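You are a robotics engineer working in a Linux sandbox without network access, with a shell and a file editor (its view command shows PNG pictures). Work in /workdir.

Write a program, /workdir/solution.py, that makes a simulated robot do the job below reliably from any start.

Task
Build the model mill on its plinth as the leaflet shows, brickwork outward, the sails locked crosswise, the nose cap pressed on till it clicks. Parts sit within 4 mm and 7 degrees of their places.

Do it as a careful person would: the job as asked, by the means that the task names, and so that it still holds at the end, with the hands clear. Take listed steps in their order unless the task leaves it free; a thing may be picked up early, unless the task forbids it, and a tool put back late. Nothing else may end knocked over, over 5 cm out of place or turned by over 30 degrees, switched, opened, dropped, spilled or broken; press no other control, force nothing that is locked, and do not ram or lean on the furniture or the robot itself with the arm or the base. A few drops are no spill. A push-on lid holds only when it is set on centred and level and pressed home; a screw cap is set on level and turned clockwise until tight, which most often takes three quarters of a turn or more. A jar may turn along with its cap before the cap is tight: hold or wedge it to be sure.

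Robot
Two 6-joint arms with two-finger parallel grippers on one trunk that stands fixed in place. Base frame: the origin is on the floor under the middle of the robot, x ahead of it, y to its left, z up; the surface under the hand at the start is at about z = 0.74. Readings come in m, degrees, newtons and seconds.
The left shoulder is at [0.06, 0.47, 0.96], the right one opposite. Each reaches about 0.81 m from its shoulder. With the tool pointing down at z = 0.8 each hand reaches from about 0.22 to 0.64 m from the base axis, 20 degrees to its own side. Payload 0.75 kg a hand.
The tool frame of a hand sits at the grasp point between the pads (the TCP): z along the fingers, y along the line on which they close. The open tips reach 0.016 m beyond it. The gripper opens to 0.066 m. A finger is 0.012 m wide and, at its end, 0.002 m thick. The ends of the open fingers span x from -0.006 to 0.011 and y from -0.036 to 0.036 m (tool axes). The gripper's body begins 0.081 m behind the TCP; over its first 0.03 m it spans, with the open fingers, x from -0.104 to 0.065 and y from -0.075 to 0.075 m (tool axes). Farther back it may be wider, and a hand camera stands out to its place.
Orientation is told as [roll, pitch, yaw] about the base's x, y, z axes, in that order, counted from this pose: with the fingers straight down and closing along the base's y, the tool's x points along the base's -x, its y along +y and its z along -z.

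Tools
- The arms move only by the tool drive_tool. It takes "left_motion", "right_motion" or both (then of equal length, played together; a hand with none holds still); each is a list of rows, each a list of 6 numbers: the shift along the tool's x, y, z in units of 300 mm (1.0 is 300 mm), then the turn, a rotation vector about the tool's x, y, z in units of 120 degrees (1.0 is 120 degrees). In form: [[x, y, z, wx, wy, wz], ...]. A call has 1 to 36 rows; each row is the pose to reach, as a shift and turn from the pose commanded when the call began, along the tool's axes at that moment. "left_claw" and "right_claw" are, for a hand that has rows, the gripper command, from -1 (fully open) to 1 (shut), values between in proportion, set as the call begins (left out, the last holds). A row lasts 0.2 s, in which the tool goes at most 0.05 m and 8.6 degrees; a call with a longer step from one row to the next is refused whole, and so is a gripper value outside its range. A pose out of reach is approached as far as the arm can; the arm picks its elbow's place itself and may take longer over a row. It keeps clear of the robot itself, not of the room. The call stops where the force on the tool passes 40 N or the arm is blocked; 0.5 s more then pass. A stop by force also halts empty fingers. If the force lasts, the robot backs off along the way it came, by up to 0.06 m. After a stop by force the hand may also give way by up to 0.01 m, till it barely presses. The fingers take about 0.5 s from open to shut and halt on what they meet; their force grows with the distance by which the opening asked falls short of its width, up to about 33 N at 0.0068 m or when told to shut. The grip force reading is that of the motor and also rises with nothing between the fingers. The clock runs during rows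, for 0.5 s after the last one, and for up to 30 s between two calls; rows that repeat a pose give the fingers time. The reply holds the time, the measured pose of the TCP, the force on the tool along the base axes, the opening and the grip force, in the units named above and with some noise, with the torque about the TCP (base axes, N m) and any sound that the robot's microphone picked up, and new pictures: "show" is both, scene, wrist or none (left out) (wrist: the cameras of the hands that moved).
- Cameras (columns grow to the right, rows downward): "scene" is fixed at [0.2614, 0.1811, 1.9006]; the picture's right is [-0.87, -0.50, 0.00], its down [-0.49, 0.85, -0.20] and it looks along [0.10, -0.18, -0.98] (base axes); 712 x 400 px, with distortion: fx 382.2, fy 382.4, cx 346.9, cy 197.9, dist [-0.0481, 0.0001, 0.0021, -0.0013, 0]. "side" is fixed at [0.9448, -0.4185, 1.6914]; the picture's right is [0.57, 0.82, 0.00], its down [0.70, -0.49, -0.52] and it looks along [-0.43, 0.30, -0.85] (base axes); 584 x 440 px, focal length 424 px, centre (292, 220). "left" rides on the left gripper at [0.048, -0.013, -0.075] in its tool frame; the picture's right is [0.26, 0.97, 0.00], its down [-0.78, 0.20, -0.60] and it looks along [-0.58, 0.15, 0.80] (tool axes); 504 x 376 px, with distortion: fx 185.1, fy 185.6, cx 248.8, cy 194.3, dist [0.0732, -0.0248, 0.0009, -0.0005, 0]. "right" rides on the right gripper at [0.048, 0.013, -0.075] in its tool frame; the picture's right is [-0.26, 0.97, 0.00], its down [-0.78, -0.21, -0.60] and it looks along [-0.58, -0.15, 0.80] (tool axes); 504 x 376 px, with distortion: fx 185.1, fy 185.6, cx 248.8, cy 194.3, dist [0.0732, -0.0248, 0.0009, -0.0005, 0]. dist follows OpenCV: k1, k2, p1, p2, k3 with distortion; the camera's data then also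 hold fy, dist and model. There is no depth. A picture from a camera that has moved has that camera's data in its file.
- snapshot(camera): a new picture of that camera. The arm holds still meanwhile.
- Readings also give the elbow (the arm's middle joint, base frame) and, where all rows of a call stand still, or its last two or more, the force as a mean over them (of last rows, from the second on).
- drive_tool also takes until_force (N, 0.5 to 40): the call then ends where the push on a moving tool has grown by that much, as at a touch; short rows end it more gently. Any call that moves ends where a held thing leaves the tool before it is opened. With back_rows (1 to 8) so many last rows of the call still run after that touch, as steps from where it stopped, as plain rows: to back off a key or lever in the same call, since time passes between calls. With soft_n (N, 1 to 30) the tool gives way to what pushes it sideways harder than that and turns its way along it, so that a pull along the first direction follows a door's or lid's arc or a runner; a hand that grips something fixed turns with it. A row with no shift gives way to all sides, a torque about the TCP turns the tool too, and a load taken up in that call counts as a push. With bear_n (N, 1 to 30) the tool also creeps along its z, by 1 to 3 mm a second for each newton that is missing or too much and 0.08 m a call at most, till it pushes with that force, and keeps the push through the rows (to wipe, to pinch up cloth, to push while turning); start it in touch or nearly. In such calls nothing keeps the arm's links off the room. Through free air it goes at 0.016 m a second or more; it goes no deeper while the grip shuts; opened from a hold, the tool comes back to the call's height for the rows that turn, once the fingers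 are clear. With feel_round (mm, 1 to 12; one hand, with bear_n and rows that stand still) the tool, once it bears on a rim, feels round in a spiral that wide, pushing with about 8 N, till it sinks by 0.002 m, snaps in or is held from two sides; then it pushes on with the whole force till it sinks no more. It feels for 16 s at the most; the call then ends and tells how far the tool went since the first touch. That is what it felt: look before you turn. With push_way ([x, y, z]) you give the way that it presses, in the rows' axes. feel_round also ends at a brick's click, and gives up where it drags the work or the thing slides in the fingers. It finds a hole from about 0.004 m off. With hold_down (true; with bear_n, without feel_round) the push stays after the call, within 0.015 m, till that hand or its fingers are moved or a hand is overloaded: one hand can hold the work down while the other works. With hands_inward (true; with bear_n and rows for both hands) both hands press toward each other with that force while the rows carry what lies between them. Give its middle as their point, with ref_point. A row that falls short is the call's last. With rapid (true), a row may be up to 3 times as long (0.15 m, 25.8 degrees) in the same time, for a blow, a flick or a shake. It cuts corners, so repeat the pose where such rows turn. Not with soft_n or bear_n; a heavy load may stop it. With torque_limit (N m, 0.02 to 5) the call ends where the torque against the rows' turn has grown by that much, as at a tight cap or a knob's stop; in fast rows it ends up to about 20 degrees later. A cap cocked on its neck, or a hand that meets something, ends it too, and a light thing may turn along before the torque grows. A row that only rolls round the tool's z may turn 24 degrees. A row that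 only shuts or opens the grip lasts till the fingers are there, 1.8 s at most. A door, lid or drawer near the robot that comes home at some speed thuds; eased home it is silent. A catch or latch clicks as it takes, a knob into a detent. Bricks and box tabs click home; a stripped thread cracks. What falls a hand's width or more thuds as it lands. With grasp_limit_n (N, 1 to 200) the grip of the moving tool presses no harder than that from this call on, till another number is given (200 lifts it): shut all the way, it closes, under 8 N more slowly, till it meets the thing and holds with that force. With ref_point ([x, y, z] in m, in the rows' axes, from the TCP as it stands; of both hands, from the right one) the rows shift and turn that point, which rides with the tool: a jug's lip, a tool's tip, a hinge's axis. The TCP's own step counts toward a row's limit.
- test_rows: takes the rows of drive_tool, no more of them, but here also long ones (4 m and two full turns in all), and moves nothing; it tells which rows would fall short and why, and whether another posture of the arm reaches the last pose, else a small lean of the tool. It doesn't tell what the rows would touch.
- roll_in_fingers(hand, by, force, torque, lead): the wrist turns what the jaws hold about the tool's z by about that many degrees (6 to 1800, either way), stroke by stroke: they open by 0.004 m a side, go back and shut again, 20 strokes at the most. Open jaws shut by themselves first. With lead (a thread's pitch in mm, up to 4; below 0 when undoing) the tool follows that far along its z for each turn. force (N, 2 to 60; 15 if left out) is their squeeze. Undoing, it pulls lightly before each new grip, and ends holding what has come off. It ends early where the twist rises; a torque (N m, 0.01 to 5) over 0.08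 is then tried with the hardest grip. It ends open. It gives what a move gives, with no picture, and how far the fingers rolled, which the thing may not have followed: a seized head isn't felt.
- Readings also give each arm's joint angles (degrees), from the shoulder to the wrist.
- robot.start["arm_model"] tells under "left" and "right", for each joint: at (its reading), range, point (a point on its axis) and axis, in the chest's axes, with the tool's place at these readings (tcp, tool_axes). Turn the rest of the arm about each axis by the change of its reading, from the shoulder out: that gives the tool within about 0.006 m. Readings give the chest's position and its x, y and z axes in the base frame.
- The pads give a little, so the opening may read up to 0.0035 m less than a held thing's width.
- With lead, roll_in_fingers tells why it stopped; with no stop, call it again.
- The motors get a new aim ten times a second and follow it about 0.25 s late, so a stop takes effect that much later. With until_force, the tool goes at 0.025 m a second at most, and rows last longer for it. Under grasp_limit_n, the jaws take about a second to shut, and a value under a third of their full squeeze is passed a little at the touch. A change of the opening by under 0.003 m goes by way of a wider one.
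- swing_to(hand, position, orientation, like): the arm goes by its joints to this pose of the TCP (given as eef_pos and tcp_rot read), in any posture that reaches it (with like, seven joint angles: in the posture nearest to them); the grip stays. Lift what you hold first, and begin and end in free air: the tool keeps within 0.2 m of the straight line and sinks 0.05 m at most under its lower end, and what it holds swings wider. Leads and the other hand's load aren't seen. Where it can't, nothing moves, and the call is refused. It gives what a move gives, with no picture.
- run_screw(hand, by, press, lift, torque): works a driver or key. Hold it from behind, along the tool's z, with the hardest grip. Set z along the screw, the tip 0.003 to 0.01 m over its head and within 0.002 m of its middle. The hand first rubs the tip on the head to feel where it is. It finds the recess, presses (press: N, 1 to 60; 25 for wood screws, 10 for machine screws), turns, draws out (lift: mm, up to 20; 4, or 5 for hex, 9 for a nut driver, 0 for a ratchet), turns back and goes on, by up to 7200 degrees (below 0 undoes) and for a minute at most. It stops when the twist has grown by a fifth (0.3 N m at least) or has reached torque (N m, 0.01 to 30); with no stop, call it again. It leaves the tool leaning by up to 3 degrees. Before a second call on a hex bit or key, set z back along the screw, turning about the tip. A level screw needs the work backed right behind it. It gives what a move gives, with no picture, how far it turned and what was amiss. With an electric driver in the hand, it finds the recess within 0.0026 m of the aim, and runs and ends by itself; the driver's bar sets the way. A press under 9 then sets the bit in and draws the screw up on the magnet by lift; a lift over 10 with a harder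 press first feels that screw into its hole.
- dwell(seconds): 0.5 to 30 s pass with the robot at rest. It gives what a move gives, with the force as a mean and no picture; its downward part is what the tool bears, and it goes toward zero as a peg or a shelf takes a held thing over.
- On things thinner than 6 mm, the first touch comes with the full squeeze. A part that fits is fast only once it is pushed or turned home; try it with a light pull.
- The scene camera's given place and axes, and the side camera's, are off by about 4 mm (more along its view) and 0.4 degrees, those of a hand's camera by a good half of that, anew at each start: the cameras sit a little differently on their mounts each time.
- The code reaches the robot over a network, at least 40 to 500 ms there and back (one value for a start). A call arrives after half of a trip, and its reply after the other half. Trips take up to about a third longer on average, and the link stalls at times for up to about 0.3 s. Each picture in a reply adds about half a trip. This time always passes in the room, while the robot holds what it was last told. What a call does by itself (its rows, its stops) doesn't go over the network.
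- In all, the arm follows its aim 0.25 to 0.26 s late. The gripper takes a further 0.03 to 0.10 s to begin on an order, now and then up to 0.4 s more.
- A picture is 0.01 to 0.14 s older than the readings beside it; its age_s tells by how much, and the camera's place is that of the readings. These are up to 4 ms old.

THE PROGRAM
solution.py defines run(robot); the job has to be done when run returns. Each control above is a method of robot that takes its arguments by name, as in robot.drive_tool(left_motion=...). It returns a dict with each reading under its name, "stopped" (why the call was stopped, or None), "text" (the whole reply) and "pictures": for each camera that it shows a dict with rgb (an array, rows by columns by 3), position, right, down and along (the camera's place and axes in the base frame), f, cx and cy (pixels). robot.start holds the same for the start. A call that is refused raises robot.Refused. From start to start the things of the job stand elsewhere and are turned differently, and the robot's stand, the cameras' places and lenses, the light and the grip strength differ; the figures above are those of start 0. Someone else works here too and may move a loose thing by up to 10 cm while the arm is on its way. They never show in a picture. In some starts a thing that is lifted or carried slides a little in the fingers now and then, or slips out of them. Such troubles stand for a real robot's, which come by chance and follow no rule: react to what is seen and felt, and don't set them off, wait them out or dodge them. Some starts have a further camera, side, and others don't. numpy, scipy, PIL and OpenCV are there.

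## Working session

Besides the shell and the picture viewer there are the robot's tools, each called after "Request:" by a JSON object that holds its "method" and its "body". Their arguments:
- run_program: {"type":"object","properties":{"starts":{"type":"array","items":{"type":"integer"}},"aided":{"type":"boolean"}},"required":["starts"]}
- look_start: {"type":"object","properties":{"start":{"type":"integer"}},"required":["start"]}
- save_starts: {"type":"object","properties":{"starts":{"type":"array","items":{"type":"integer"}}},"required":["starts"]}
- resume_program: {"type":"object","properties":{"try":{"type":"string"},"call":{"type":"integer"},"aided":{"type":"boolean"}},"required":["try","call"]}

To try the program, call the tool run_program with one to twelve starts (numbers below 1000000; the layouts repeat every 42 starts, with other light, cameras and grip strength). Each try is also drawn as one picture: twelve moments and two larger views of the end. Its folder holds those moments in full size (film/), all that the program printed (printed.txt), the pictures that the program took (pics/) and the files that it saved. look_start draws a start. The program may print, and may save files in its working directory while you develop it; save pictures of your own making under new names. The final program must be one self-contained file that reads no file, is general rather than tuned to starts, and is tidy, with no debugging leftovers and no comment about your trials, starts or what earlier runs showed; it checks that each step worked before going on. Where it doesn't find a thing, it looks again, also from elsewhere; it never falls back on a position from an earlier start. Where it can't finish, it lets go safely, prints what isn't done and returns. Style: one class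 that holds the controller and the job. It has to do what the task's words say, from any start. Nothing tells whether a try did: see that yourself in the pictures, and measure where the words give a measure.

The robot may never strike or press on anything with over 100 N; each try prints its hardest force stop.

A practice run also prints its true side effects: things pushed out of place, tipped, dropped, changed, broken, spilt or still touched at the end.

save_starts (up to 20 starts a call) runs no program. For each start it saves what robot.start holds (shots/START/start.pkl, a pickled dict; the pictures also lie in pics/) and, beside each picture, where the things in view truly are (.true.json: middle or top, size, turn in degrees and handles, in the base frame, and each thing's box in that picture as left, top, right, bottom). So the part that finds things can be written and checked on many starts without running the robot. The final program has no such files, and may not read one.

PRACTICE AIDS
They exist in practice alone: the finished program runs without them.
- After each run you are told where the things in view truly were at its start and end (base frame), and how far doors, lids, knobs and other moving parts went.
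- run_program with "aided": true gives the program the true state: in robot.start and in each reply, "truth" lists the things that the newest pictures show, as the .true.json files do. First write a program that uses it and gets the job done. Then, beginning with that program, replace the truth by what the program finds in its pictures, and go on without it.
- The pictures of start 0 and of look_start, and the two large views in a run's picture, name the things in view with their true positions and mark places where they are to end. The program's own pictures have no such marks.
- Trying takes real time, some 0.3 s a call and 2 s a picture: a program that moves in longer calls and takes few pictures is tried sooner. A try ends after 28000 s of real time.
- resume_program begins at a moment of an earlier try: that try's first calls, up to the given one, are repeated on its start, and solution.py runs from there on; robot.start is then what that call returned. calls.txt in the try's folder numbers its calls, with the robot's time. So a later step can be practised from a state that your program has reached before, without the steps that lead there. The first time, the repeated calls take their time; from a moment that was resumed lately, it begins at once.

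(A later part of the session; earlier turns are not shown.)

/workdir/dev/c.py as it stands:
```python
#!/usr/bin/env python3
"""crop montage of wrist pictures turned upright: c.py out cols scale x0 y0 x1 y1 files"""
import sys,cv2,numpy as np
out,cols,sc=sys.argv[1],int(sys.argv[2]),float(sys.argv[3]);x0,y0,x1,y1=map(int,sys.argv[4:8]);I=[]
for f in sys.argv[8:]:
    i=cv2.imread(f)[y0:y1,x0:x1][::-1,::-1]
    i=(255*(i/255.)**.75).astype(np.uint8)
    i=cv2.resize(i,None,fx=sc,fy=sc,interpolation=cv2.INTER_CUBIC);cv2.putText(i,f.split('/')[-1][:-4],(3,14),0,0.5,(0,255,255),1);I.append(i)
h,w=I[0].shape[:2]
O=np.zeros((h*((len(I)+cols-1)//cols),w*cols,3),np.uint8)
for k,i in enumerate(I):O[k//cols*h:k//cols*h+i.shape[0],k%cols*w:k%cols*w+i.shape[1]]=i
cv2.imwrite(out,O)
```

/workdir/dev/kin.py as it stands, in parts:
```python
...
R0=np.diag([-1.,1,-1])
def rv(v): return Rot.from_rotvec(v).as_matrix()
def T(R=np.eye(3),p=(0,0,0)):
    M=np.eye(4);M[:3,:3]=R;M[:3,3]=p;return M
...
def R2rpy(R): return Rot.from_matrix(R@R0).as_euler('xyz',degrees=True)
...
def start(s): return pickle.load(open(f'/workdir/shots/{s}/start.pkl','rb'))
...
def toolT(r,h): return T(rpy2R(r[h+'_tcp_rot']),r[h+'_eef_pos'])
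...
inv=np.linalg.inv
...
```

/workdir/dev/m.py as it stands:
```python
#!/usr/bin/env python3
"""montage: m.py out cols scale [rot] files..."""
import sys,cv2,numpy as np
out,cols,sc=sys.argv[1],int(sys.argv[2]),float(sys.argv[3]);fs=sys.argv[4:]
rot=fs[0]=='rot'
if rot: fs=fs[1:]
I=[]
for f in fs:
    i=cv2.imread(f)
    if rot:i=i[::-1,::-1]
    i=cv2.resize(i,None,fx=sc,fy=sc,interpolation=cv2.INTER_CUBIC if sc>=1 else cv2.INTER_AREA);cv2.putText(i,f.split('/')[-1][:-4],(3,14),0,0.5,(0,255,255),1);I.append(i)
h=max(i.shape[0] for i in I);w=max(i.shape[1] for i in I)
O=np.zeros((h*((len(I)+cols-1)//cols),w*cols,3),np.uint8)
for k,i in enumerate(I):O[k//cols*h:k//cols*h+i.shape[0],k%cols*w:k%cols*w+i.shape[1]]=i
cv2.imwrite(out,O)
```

View /workdir/tmp/a.png

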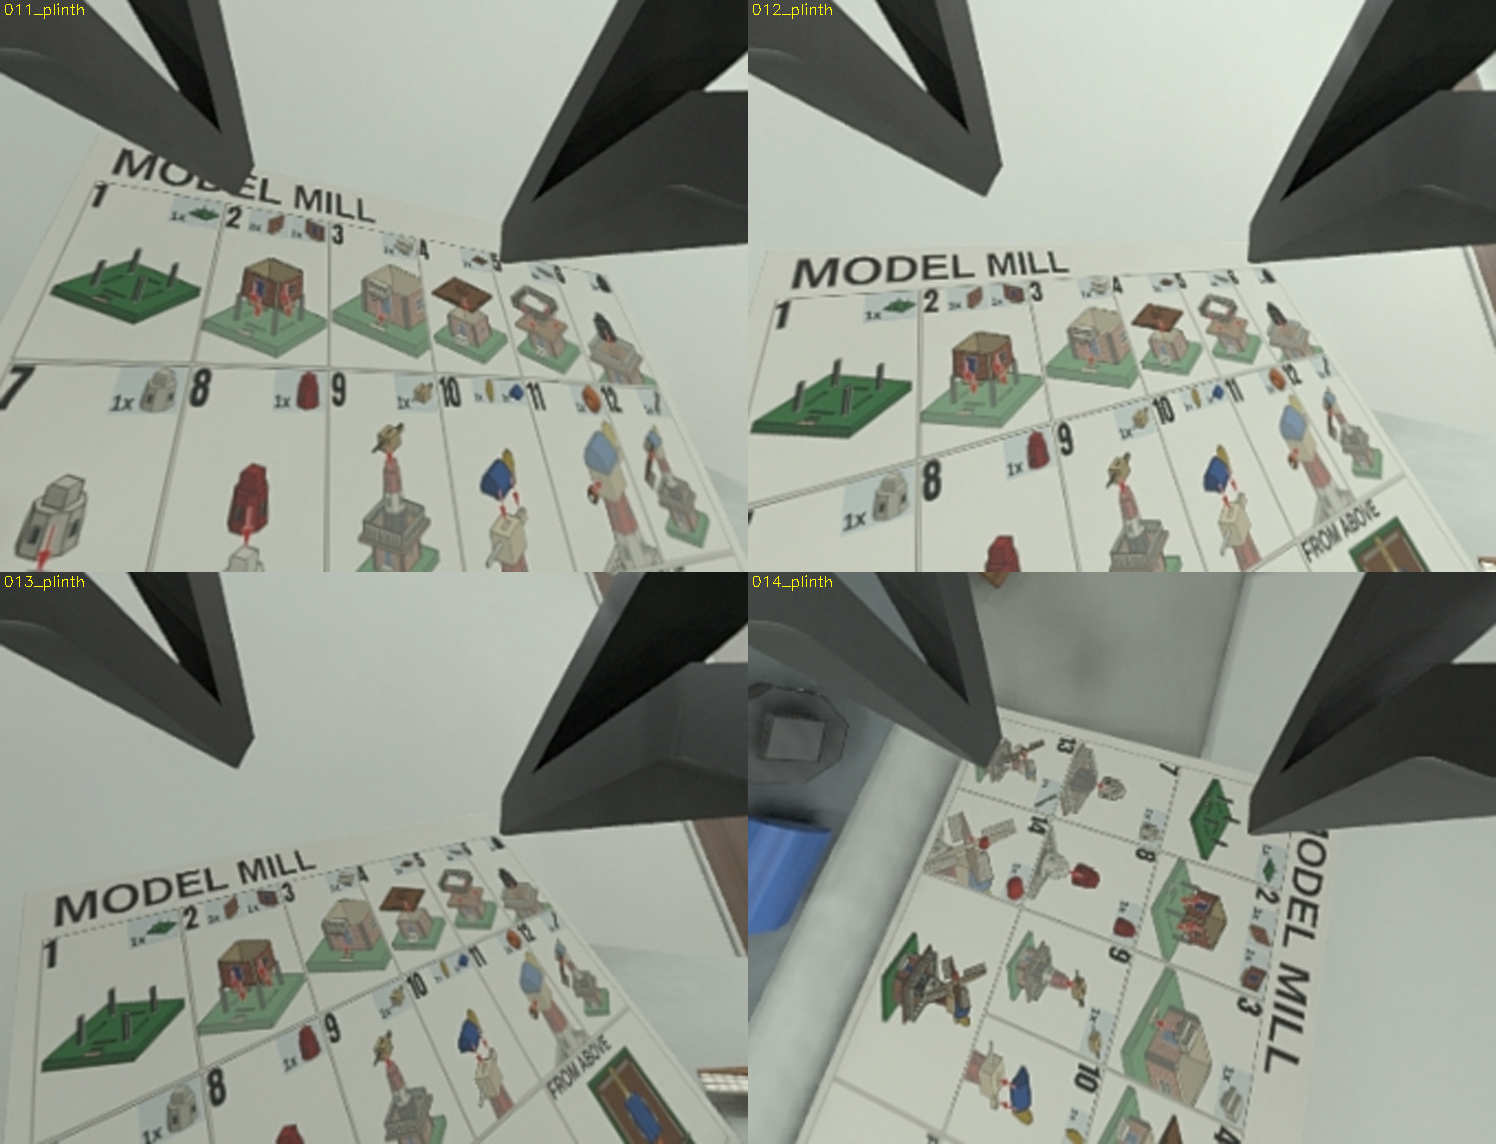

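View /workdir/tmp/b.png

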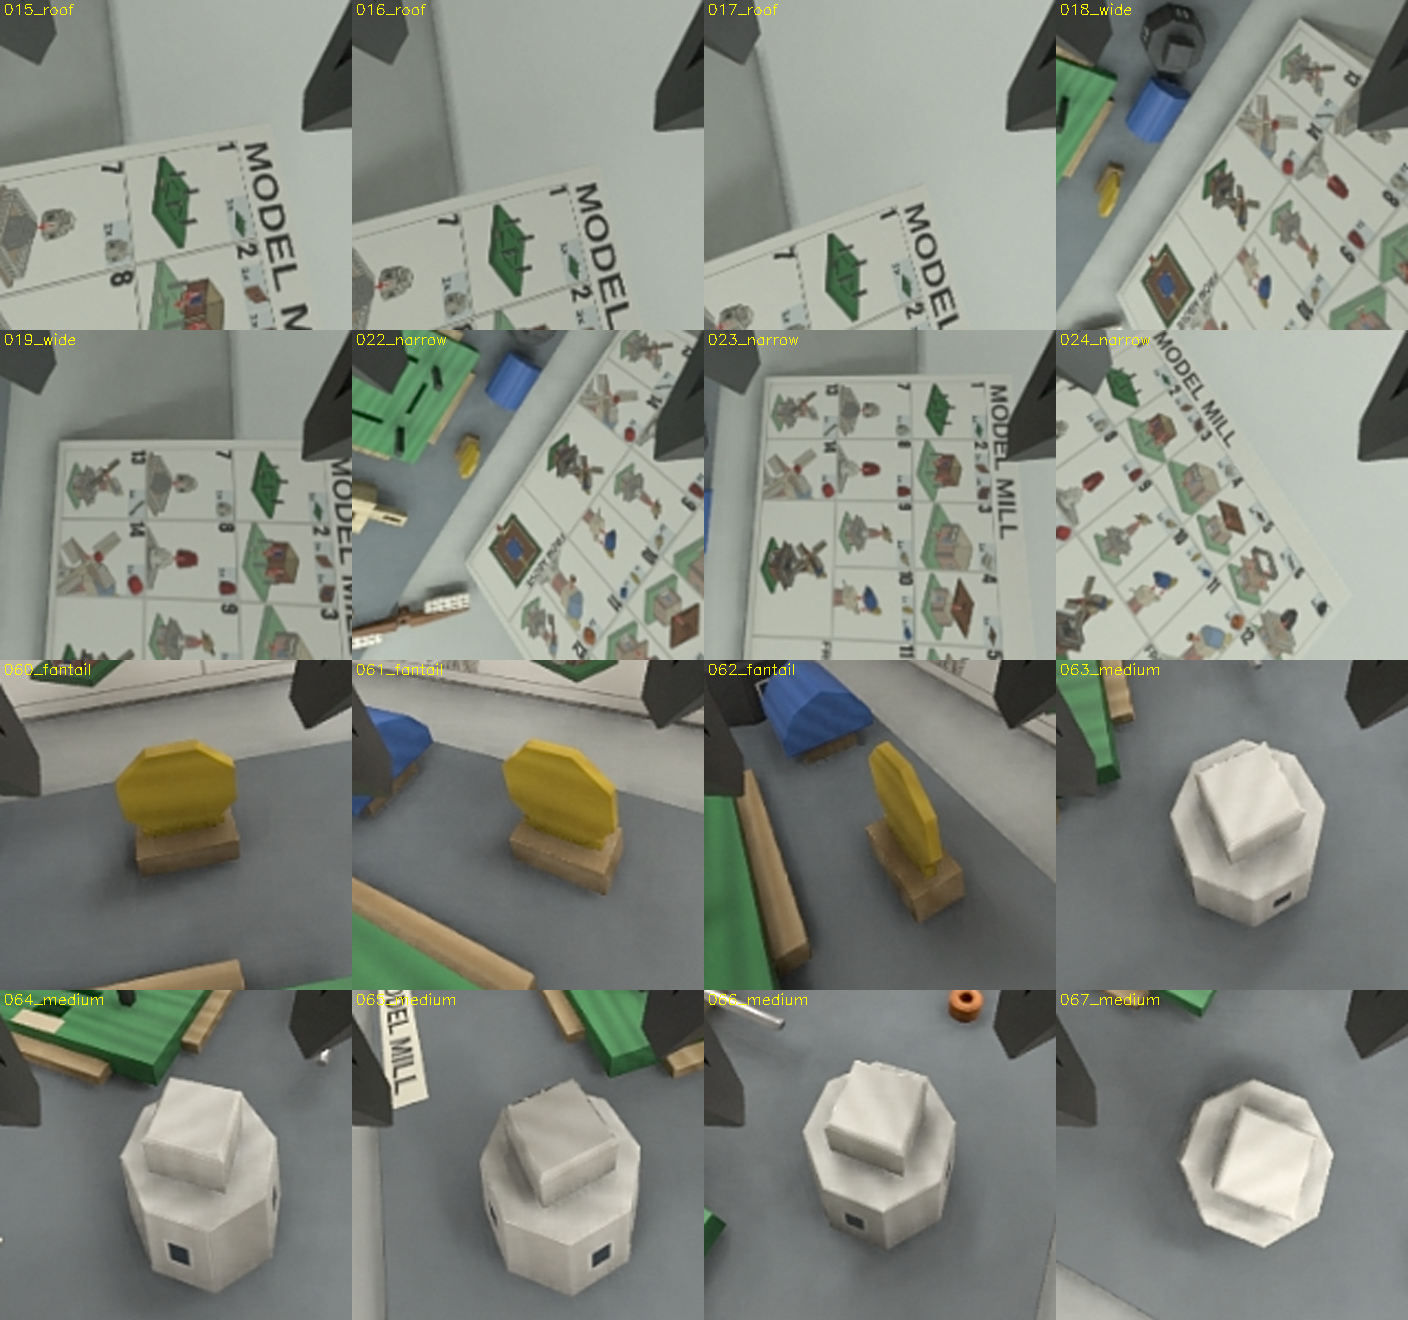

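```bash
cd /workdir; dev/c.py tmp/a.png 3 1.6 90 10 410 230 tmp/v/05[6-9]* tmp/v/06[89]* tmp/v/070* tmp/v/07[3-6]* tmp/v/079* tmp/v/08[0-2]*; dev/c.py tmp/b.png 6 2.5 200 70 300 170 tmp/v/08[3-8]*
```

```text
(no output)
```

View /workdir/tmp/a.png

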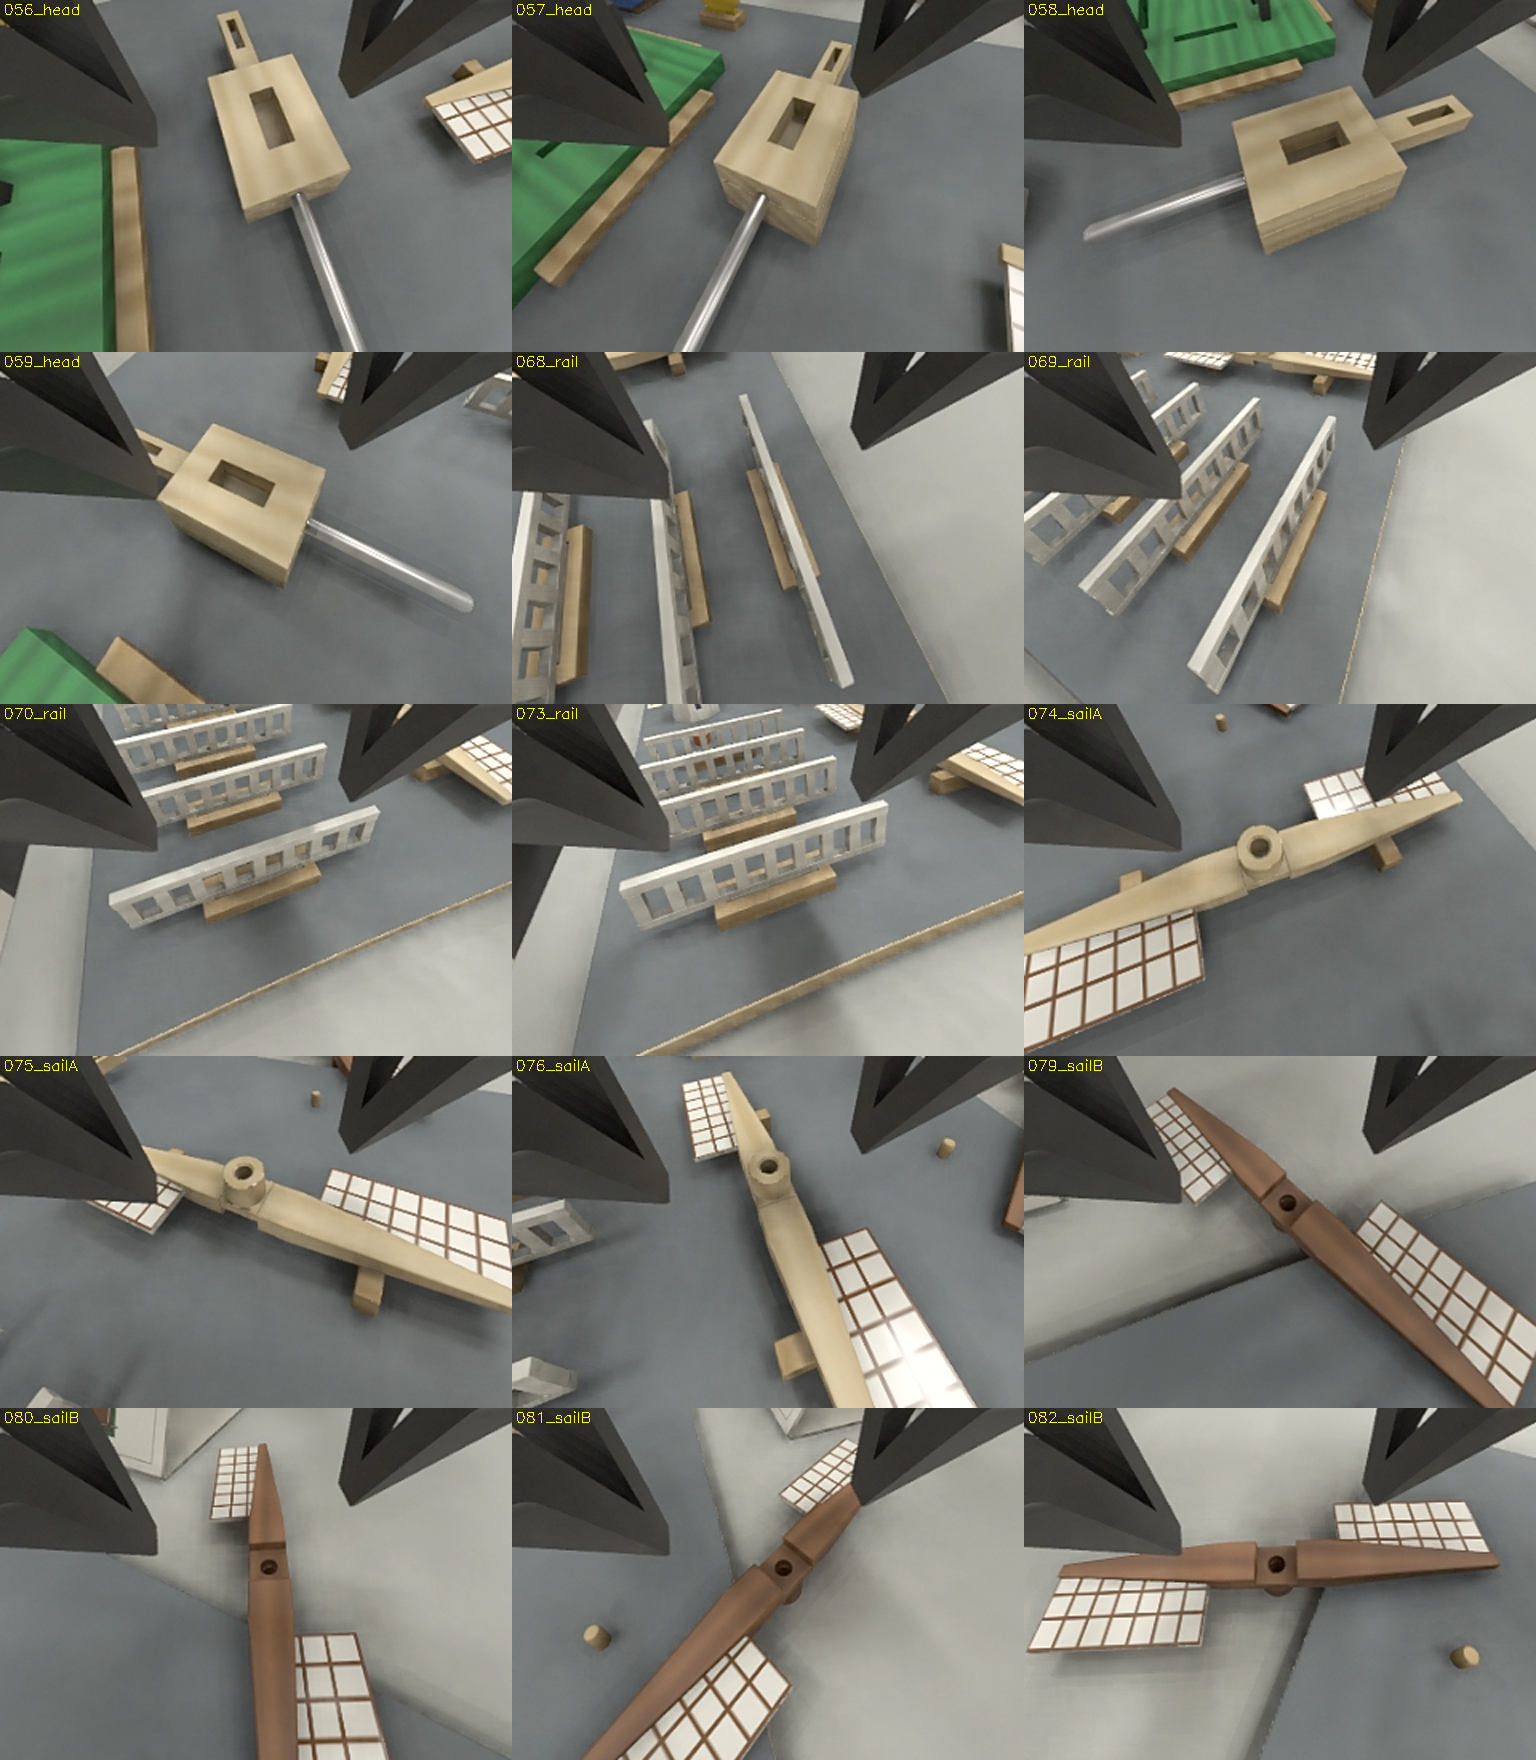

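View /workdir/tmp/b.png

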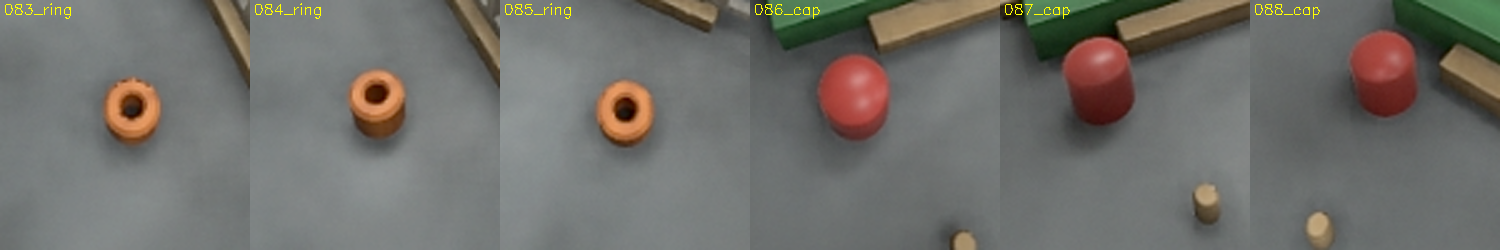

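```bash
cd /workdir
cat > dev/arm.py <<'E'
from kin import *
SIDE={'left':1.,'right':-1.}
L1=np.hypot(.3,.05955);AL=np.arctan2(.05955,.3);L2=.3;L3=.1998
def rz(a):
    a=np.asarray(a,float);c,s=np.cos(a),np.sin(a);R=np.zeros(a.shape+(3,3));R[...,0,0]=R[...,1,1]=c;R[...,1,0]=s;R[...,0,1]=-s;R[...,2,2]=1;return R
def ry(a):
    a=np.asarray(a,float);c,s=np.cos(a),np.sin(a);R=np.zeros(a.shape+(3,3));R[...,0,0]=R[...,2,2]=c;R[...,0,2]=s;R[...,2,0]=-s;R[...,1,1]=1;return R
def fk(h,q):
    S=np.array([.06,.47*SIDE[h],.96]);A=rz(q[0])@ry(q[1]);B=A@ry(q[2]);C=B@rz(q[3])@ry(q[4])@rz(q[5])
    return T(C,S+A@[.05955,0,.3]+B[:,2]*L2+C[:,2]*L3)
def ik(h,G):
    W=G[:3,3]-L3*G[:3,2]-[.06,.47*SIDE[h],.96];d=np.linalg.norm(W)
    if d>L1+L2-.002:return None
    a=np.arctan2(W[1],W[0]);e=np.arctan2(np.hypot(*W[:2]),W[2])
    p1=e-np.arccos((L1**2+d*d-L2**2)/(2*L1*d));p2=e+np.arccos((L2**2+d*d-L1**2)/(2*L2*d))
    M=(rz(a)@ry(p2)).T@G[:3,:3]
    return np.array([a,p1-AL,p2-p1+AL,np.arctan2(M[1,2],M[0,2]),np.arccos(M[2,2]),np.arctan2(M[2,1],-M[2,0])])
def qread(r,h): s=-SIDE[h];return np.radians(np.array(r[h+'_joint angles'])[[0,1,3,4,5,6]])*[s,1,1,s,1,s]
def ok(q): return q is not None and np.radians(20)<q[4]<np.radians(122) and abs(q[5])<2.95 and abs(q[3])<2.9 and q[1]<np.radians(68.5)
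def toolR(az,tilt,spin=0): return rv([0,0,np.radians(az)])@rv([0,-np.radians(tilt),0])@R0@rv([0,0,np.radians(spin)])
BODY=np.array([[x,y,z] for x in(-.104,.065) for y in(-.075,.075) for z in(-.081,-.16)]+[[x,y,.016] for x in(-.006,.011) for y in(-.036,.036)])
HOME={'left':T(R0,[.28,.42,1.0]),'right':T(R0,[.28,-.42,1.0])}
def up(G,z): G=G.copy();G[2,3]=max(z,G[2,3]);return G
class Drv:
    def __init__(s,robot): s.r=robot;s.cmd={};s.log=[('start',None,None,None,robot.start)];s.last=robot.start
    def swing(s,h,G):
        s.last=s.r.swing_to(hand=h,position=G[:3,3].tolist(),orientation=R2rpy(G[:3,:3]).tolist());s.cmd[h]=G;s.log.append(('swing',h,G,None,s.last))
    def snap(s,c,name='snap'): s.last=s.r.snapshot(camera=c);s.log.append((name,c,s.cmd.get(c),None,s.last));return s.last
    def line(s,h,*Gs,hold=0,claw=None,step=.048,name='',**kw):
        P=[];A=s.cmd[h]
        for G in Gs:
            w=Rot.from_matrix(G[:3,:3]@A[:3,:3].T).as_rotvec();d=G[:3,3]-A[:3,3]
            n=int(max(np.linalg.norm(d)/step,np.degrees(np.linalg.norm(w))/8))+1
            P+=[T(rv(w*k/n)@A[:3,:3],A[:3,3]+d*k/n) for k in range(1,n+1)];A=G
        P+=[A]*hold
        if not all(ok(ik(h,G)) for G in P): print('unreachable',name);return None
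        while P:
            C=s.cmd[h];rows=[]
            for G in P[:36]:
                D=inv(C)@G;r=np.r_[D[:3,3]/.3,np.degrees(Rot.from_matrix(D[:3,:3]).as_rotvec())/120]
                if np.abs(r).max()>1:break
                rows.append(r.tolist())
            done=P[:len(rows)];s.cmd[h]=done[-1];P=P[len(rows):]
            k=dict(kw) if not P else {}
            if claw is not None:k[h+'_claw']=claw
            s.last=s.r.drive_tool(**{h+'_motion':rows},**k);s.log.append((name,h,s.cmd[h],done,s.last))
            if s.last['stopped']:print('STOP',s.last['stopped']);s.cmd[h]=toolT(s.last,h);break
        return s.last
    def save(s): pickle.dump(s.log,open('log.pkl','wb'))
def views(D,h,name,P,ztop,specs,clear=.83):
    for az,tilt,spin in specs:
        R=toolR(az,tilt,spin)
        for d in np.arange(.02,.2,.005):
            G=T(R,np.array(P)-d*R[:,2]-.012*R[:,0]);B=BODY@R.T+G[:3,3]
            if B[8:,2].min()>ztop+.012 and B[:8,2].min()>clear:break
        D.line(h,up(D.cmd[h],.855),up(G,.855),G,hold=1,show='wrist',name=name)
if __name__=='__main__':
    for s in range(3):
        d=start(s)
        for h in SIDE: print(np.degrees(ik(h,toolT(d,h))-qread(d,h)),fk(h,qread(d,h))[:3,3]-d[h+'_eef_pos'])
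E
(cd dev; python3 arm.py)
cat > solution.py <<'E'
import sys,time
sys.path.insert(0,'/workdir/dev')
from arm import *
def run(robot):
    t0=time.time()
    D=Drv(robot);rng=np.random.default_rng(0)
    for h in HOME: D.swing(h,HOME[h])
    D.snap('scene');D.snap('side')
    h='left';s=-1
    S=[(0,0,0),(s*45,20,0),(s*100,15,0)]
    views(D,h,'plinth',[.42,0,.77],.815,S+[(0,25,0)])
    views(D,h,'plinthfront',[.365,0,.77],.80,[(0,5,0)])
    views(D,h,'roof',[.56,.06,.77],.80,[(-30,20,0),(-70,30,0)])
    views(D,h,'wide',[.536,.134,.785],.81,S)
    views(D,h,'narrow',[.447,.184,.785],.81,S)
    views(D,h,'deck',[.561,.372,.77],.79,S)
    views(D,h,'step',[.393,.355,.765],.79,S)
    views(D,h,'wall',[.32,.165,.79],.815,S[:2]+[(60,25,0)])
    views(D,h,'wall4',[.32,.315,.79],.815,[(0,0,0),(-120,25,0)])
    for h,s in(('left',-1),('right',1)):
        for P,az,t in(([.42,0,.90],45,15),([.36,-.25*s,.90],0,0)):
            G=T(toolR(az*s,t),P);D.line(h,up(D.cmd[h],.9),G,show='wrist',name='step0')
            for k in range(10):
                G=T(rv(rng.normal(size=3)*.01*(k%3))@G[:3,:3],G[:3,3]+rng.normal(size=3)*.0015*(1+k%4))
                D.line(h,G,name='step',show='wrist' if k%2 else 'none')
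        D.line(h,up(D.cmd[h],.95),HOME[h])
    D.save();print(time.ctime(t0),time.ctime())
E
```

```text
[ 0.0425 -0.0476  0.1581  0.0154 -0.13   -0.0493] [-0.0002 -0.0003  0.0005]
[-0.0235  0.1562 -0.2294 -0.0464  0.0934  0.0676] [-0.0007 -0.0003  0.0001]
[ 0.0091  0.0077 -0.0951  0.0742  0.0913 -0.0868] [-0.0002 -0.0002 -0.0004]
[-0.0201 -0.0754  0.1191 -0.0656 -0.0636 -0.0255] [-0.0002  0.0004  0.    ]
[ 0.0239 -0.0115 -0.0239 -0.0263 -0.065  -0.0733] [-0.0003  0.0001 -0.0002]
[ 0.0438 -0.0113 -0.0685 -0.0989  0.0328  0.1382] [-0.     -0.0001 -0.0004]
```

Request:
{"method": "run_program", "body": {"starts": [513,345,471,177], "aided": true}}

```text
start 513: the program ran to its end; ended at 139 s after 75 calls; force stops 0; side effects: none; picture: runs/009_start513/film.png
truly, at the start (base frame, m): door wall middle [0.32, 0.265, 0.782], turned -30.0 degrees; window wall middle [0.32, 0.165, 0.782], turned -30.0 degrees; window wall middle [0.32, 0.215, 0.782], turned -30.0 degrees; window wall middle [0.32, 0.315, 0.782], turned -30.0 degrees; doorstep block middle [0.393, 0.355, 0.763], turned -13.0 degrees; gallery deck middle [0.561, 0.372, 0.768], turned 84.0 degrees; gallery railing middle [0.33, -0.255, 0.768], turned 0.0 degrees; gallery railing middle [0.33, -0.3, 0.768], turned 0.0 degrees; gallery railing middle [0.33, -0.345, 0.768], turned 0.0 degrees; gallery railing middle [0.33, -0.39, 0.768], turned 0.0 degrees; wide storey middle [0.536, 0.134, 0.778], turned -166.0 degrees; medium storey middle [0.319, -0.123, 0.778], turned -173.0 degrees; narrow storey middle [0.447, 0.184, 0.778], turned -112.0 degrees; mill head middle [0.459, -0.15, 0.767], turned -90.0 degrees; mill roof middle [0.56, 0.06, 0.771], turned 0.0 degrees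; mill fantail middle [0.56, -0.045, 0.775], turned -90.0 degrees
truly, at the end (base frame, m): door wall middle [0.32, 0.265, 0.782], turned -30.0 degrees; window wall middle [0.32, 0.165, 0.782], turned -30.0 degrees; window wall middle [0.32, 0.215, 0.782], turned -30.0 degrees; window wall middle [0.32, 0.315, 0.782], turned -30.0 degrees; doorstep block middle [0.393, 0.355, 0.763], turned -13.0 degrees; gallery deck middle [0.561, 0.372, 0.768], turned 84.0 degrees; gallery railing middle [0.33, -0.255, 0.768], turned 0.0 degrees; gallery railing middle [0.33, -0.3, 0.768], turned 0.0 degrees; gallery railing middle [0.33, -0.345, 0.768], turned 0.0 degrees; gallery railing middle [0.33, -0.39, 0.768], turned 0.0 degrees; wide storey middle [0.536, 0.134, 0.778], turned -166.0 degrees; medium storey middle [0.319, -0.123, 0.778], turned -173.0 degrees; narrow storey middle [0.447, 0.184, 0.778], turned -112.0 degrees; mill head middle [0.459, -0.15, 0.767], turned -90.0 degrees; mill roof middle [0.56, 0.06, 0.771], turned 0.0 degrees; mill fantail middle [0.56, -0.045, 0.775], turned -90.0 degrees
unreachable plinth
Tue Dec 22 14:08:04 2026 Tue Dec 22 14:11:12 2026

start 345: the program ran to its end; ended at 126 s after 75 calls; force stops 0; side effects: none; picture: runs/009_start345/film.png
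truly, at the start (base frame, m): door wall middle [0.32, 0.265, 0.782], turned -30.0 degrees; window wall middle [0.32, 0.165, 0.782], turned -30.0 degrees; window wall middle [0.32, 0.215, 0.782], turned -30.0 degrees; window wall middle [0.32, 0.315, 0.782], turned -30.0 degrees; doorstep block middle [0.393, 0.355, 0.763], turned -13.0 degrees; gallery deck middle [0.561, 0.372, 0.768], turned 84.0 degrees; gallery railing middle [0.33, -0.255, 0.768], turned 0.0 degrees; gallery railing middle [0.33, -0.3, 0.768], turned 0.0 degrees; gallery railing middle [0.33, -0.345, 0.768], turned 0.0 degrees; gallery railing middle [0.33, -0.39, 0.768], turned 0.0 degrees; wide storey middle [0.536, 0.134, 0.778], turned -166.0 degrees; medium storey middle [0.319, -0.123, 0.778], turned -173.0 degrees; narrow storey middle [0.447, 0.184, 0.778], turned -112.0 degrees; mill head middle [0.459, -0.15, 0.767], turned -90.0 degrees; mill roof middle [0.56, 0.06, 0.771], turned 0.0 degrees; mill fantail middle [0.56, -0.045, 0.775], turned -90.0 degrees
truly, at the end (base frame, m): door wall middle [0.32, 0.265, 0.782], turned -30.0 degrees; window wall middle [0.32, 0.165, 0.782], turned -30.0 degrees; window wall middle [0.32, 0.215, 0.782], turned -30.0 degrees; window wall middle [0.32, 0.315, 0.782], turned -30.0 degrees; doorstep block middle [0.393, 0.355, 0.763], turned -13.0 degrees; gallery deck middle [0.561, 0.372, 0.768], turned 84.0 degrees; gallery railing middle [0.33, -0.255, 0.768], turned 0.0 degrees; gallery railing middle [0.33, -0.3, 0.768], turned 0.0 degrees; gallery railing middle [0.33, -0.345, 0.768], turned 0.0 degrees; gallery railing middle [0.33, -0.39, 0.768], turned 0.0 degrees; wide storey middle [0.536, 0.134, 0.778], turned -166.0 degrees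; medium storey middle [0.319, -0.123, 0.778], turned -173.0 degrees; narrow storey middle [0.447, 0.184, 0.778], turned -112.0 degrees; mill head middle [0.459, -0.15, 0.767], turned -90.0 degrees; mill roof middle [0.56, 0.06, 0.771], turned 0.0 degrees; mill fantail middle [0.56, -0.045, 0.775], turned -90.0 degrees
unreachable plinth
Tue Dec 22 14:08:04 2026 Tue Dec 22 14:11:02 2026

start 471: the program ran to its end; ended at 138 s after 75 calls; force stops 0; side effects: none; picture: runs/009_start471/film.png
truly, at the start (base frame, m): door wall middle [0.32, 0.265, 0.782], turned -30.0 degrees; window wall middle [0.32, 0.165, 0.782], turned -30.0 degrees; window wall middle [0.32, 0.215, 0.782], turned -30.0 degrees; window wall middle [0.32, 0.315, 0.782], turned -30.0 degrees; doorstep block middle [0.393, 0.355, 0.763], turned -13.0 degrees; gallery deck middle [0.561, 0.372, 0.768], turned 84.0 degrees; gallery railing middle [0.33, -0.255, 0.768], turned 0.0 degrees; gallery railing middle [0.33, -0.3, 0.768], turned 0.0 degrees; gallery railing middle [0.33, -0.345, 0.768], turned 0.0 degrees; gallery railing middle [0.33, -0.39, 0.768], turned 0.0 degrees; wide storey middle [0.536, 0.134, 0.778], turned -166.0 degrees; medium storey middle [0.319, -0.123, 0.778], turned -173.0 degrees; narrow storey middle [0.447, 0.184, 0.778], turned -112.0 degrees; mill head middle [0.459, -0.15, 0.767], turned -90.0 degrees; mill roof middle [0.56, 0.06, 0.771], turned 0.0 degrees; mill fantail middle [0.56, -0.045, 0.775], turned -90.0 degrees
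truly, at the end (base frame, m): door wall middle [0.32, 0.265, 0.782], turned -30.0 degrees; window wall middle [0.32, 0.165, 0.782], turned -30.0 degrees; window wall middle [0.32, 0.215, 0.782], turned -30.0 degrees; window wall middle [0.32, 0.315, 0.782], turned -30.0 degrees; doorstep block middle [0.393, 0.355, 0.763], turned -13.0 degrees; gallery deck middle [0.561, 0.372, 0.768], turned 84.0 degrees; gallery railing middle [0.33, -0.255, 0.768], turned 0.0 degrees; gallery railing middle [0.33, -0.3, 0.768], turned 0.0 degrees; gallery railing middle [0.33, -0.345, 0.768], turned 0.0 degrees; gallery railing middle [0.33, -0.39, 0.768], turned 0.0 degrees; wide storey middle [0.536, 0.134, 0.778], turned -166.0 degrees; medium storey middle [0.319, -0.123, 0.778], turned -173.0 degrees; narrow storey middle [0.447, 0.184, 0.778], turned -112.0 degrees; mill head middle [0.459, -0.15, 0.767], turned -90.0 degrees; mill roof middle [0.56, 0.06, 0.771], turned 0.0 degrees; mill fantail middle [0.56, -0.045, 0.775], turned -90.0 degrees
unreachable plinth
Tue Dec 22 14:08:05 2026 Tue Dec 22 14:11:14 2026

start 177: the program ran to its end; ended at 126 s after 75 calls; force stops 0; side effects: none; picture: runs/009_start177/film.png
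truly, at the start (base frame, m): door wall middle [0.32, 0.265, 0.782], turned -30.0 degrees; window wall middle [0.32, 0.165, 0.782], turned -30.0 degrees; window wall middle [0.32, 0.215, 0.782], turned -30.0 degrees; window wall middle [0.32, 0.315, 0.782], turned -30.0 degrees; doorstep block middle [0.393, 0.355, 0.763], turned -13.0 degrees; gallery deck middle [0.561, 0.372, 0.768], turned 84.0 degrees; gallery railing middle [0.33, -0.255, 0.768], turned 0.0 degrees; gallery railing middle [0.33, -0.3, 0.768], turned 0.0 degrees; gallery railing middle [0.33, -0.345, 0.768], turned 0.0 degrees; gallery railing middle [0.33, -0.39, 0.768], turned 0.0 degrees; wide storey middle [0.536, 0.134, 0.778], turned -166.0 degrees; medium storey middle [0.319, -0.123, 0.778], turned -173.0 degrees; narrow storey middle [0.447, 0.184, 0.778], turned -112.0 degrees; mill head middle [0.459, -0.15, 0.767], turned -90.0 degrees; mill roof middle [0.56, 0.06, 0.771], turned 0.0 degrees; mill fantail middle [0.56, -0.045, 0.775], turned -90.0 degrees
truly, at the end (base frame, m): door wall middle [0.32, 0.265, 0.782], turned -30.0 degrees; window wall middle [0.32, 0.165, 0.782], turned -30.0 degrees; window wall middle [0.32, 0.215, 0.782], turned -30.0 degrees; window wall middle [0.32, 0.315, 0.782], turned -30.0 degrees; doorstep block middle [0.393, 0.355, 0.763], turned -13.0 degrees; gallery deck middle [0.561, 0.372, 0.768], turned 84.0 degrees; gallery railing middle [0.33, -0.255, 0.768], turned 0.0 degrees; gallery railing middle [0.33, -0.3, 0.768], turned 0.0 degrees; gallery railing middle [0.33, -0.345, 0.768], turned 0.0 degrees; gallery railing middle [0.33, -0.39, 0.768], turned 0.0 degrees; wide storey middle [0.536, 0.134, 0.778], turned -166.0 degrees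; medium storey middle [0.319, -0.123, 0.778], turned -173.0 degrees; narrow storey middle [0.447, 0.184, 0.778], turned -112.0 degrees; mill head middle [0.459, -0.15, 0.767], turned -90.0 degrees; mill roof middle [0.56, 0.06, 0.771], turned 0.0 degrees; mill fantail middle [0.56, -0.045, 0.775], turned -90.0 degrees
unreachable plinth
Tue Dec 22 14:08:05 2026 Tue Dec 22 14:11:04 2026
```

```bash
cd /workdir; cat > dev/dump.py <<'E'
import sys,os;sys.path.insert(0,'/workdir/dev')
from kin import *
L=pickle.load(open(sys.argv[1]+'/log.pkl','rb'));os.makedirs(sys.argv[2],exist_ok=True)
for i,l in enumerate(L):
    for c in list(l[-1]['pictures'].values())[:1]: cv2.imwrite(f'{sys.argv[2]}/{i:03d}_{l[0]}.png',c['rgb'][...,::-1])
E
python3 dev/dump.py runs/009_start513 tmp/w; ls tmp/w | xargs; dev/c.py tmp/a.png 3 1.45 70 0 430 250 tmp/w/*plinth* tmp/w/*deck* tmp/w/*wall* ; dev/c.py tmp/b.png 4 2.2 170 50 330 200 tmp/w/*roof* tmp/w/*wide* tmp/w/*narrow* $(ls tmp/w/*_step.png | head -3)
```

```text
000_start.png 003_snap.png 004_snap.png 006_plinth.png 007_plinth.png 008_plinth.png 009_plinthfront.png 010_roof.png 011_roof.png 012_wide.png 013_wide.png 014_wide.png 015_narrow.png 016_narrow.png 017_narrow.png 018_deck.png 019_deck.png 020_deck.png 021_step.png 022_step.png 023_step.png 024_wall.png 025_wall.png 026_wall.png 027_wall4.png 028_wall4.png 029_step0.png 031_step.png 033_step.png 035_step.png 037_step.png 039_step.png 040_step0.png 042_step.png 044_step.png 046_step.png 048_step.png 050_step.png 053_step0.png 055_step.png 057_step.png 059_step.png 061_step.png 063_step.png 064_step0.png 066_step.png 068_step.png 070_step.png 072_step.png 074_step.png
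```

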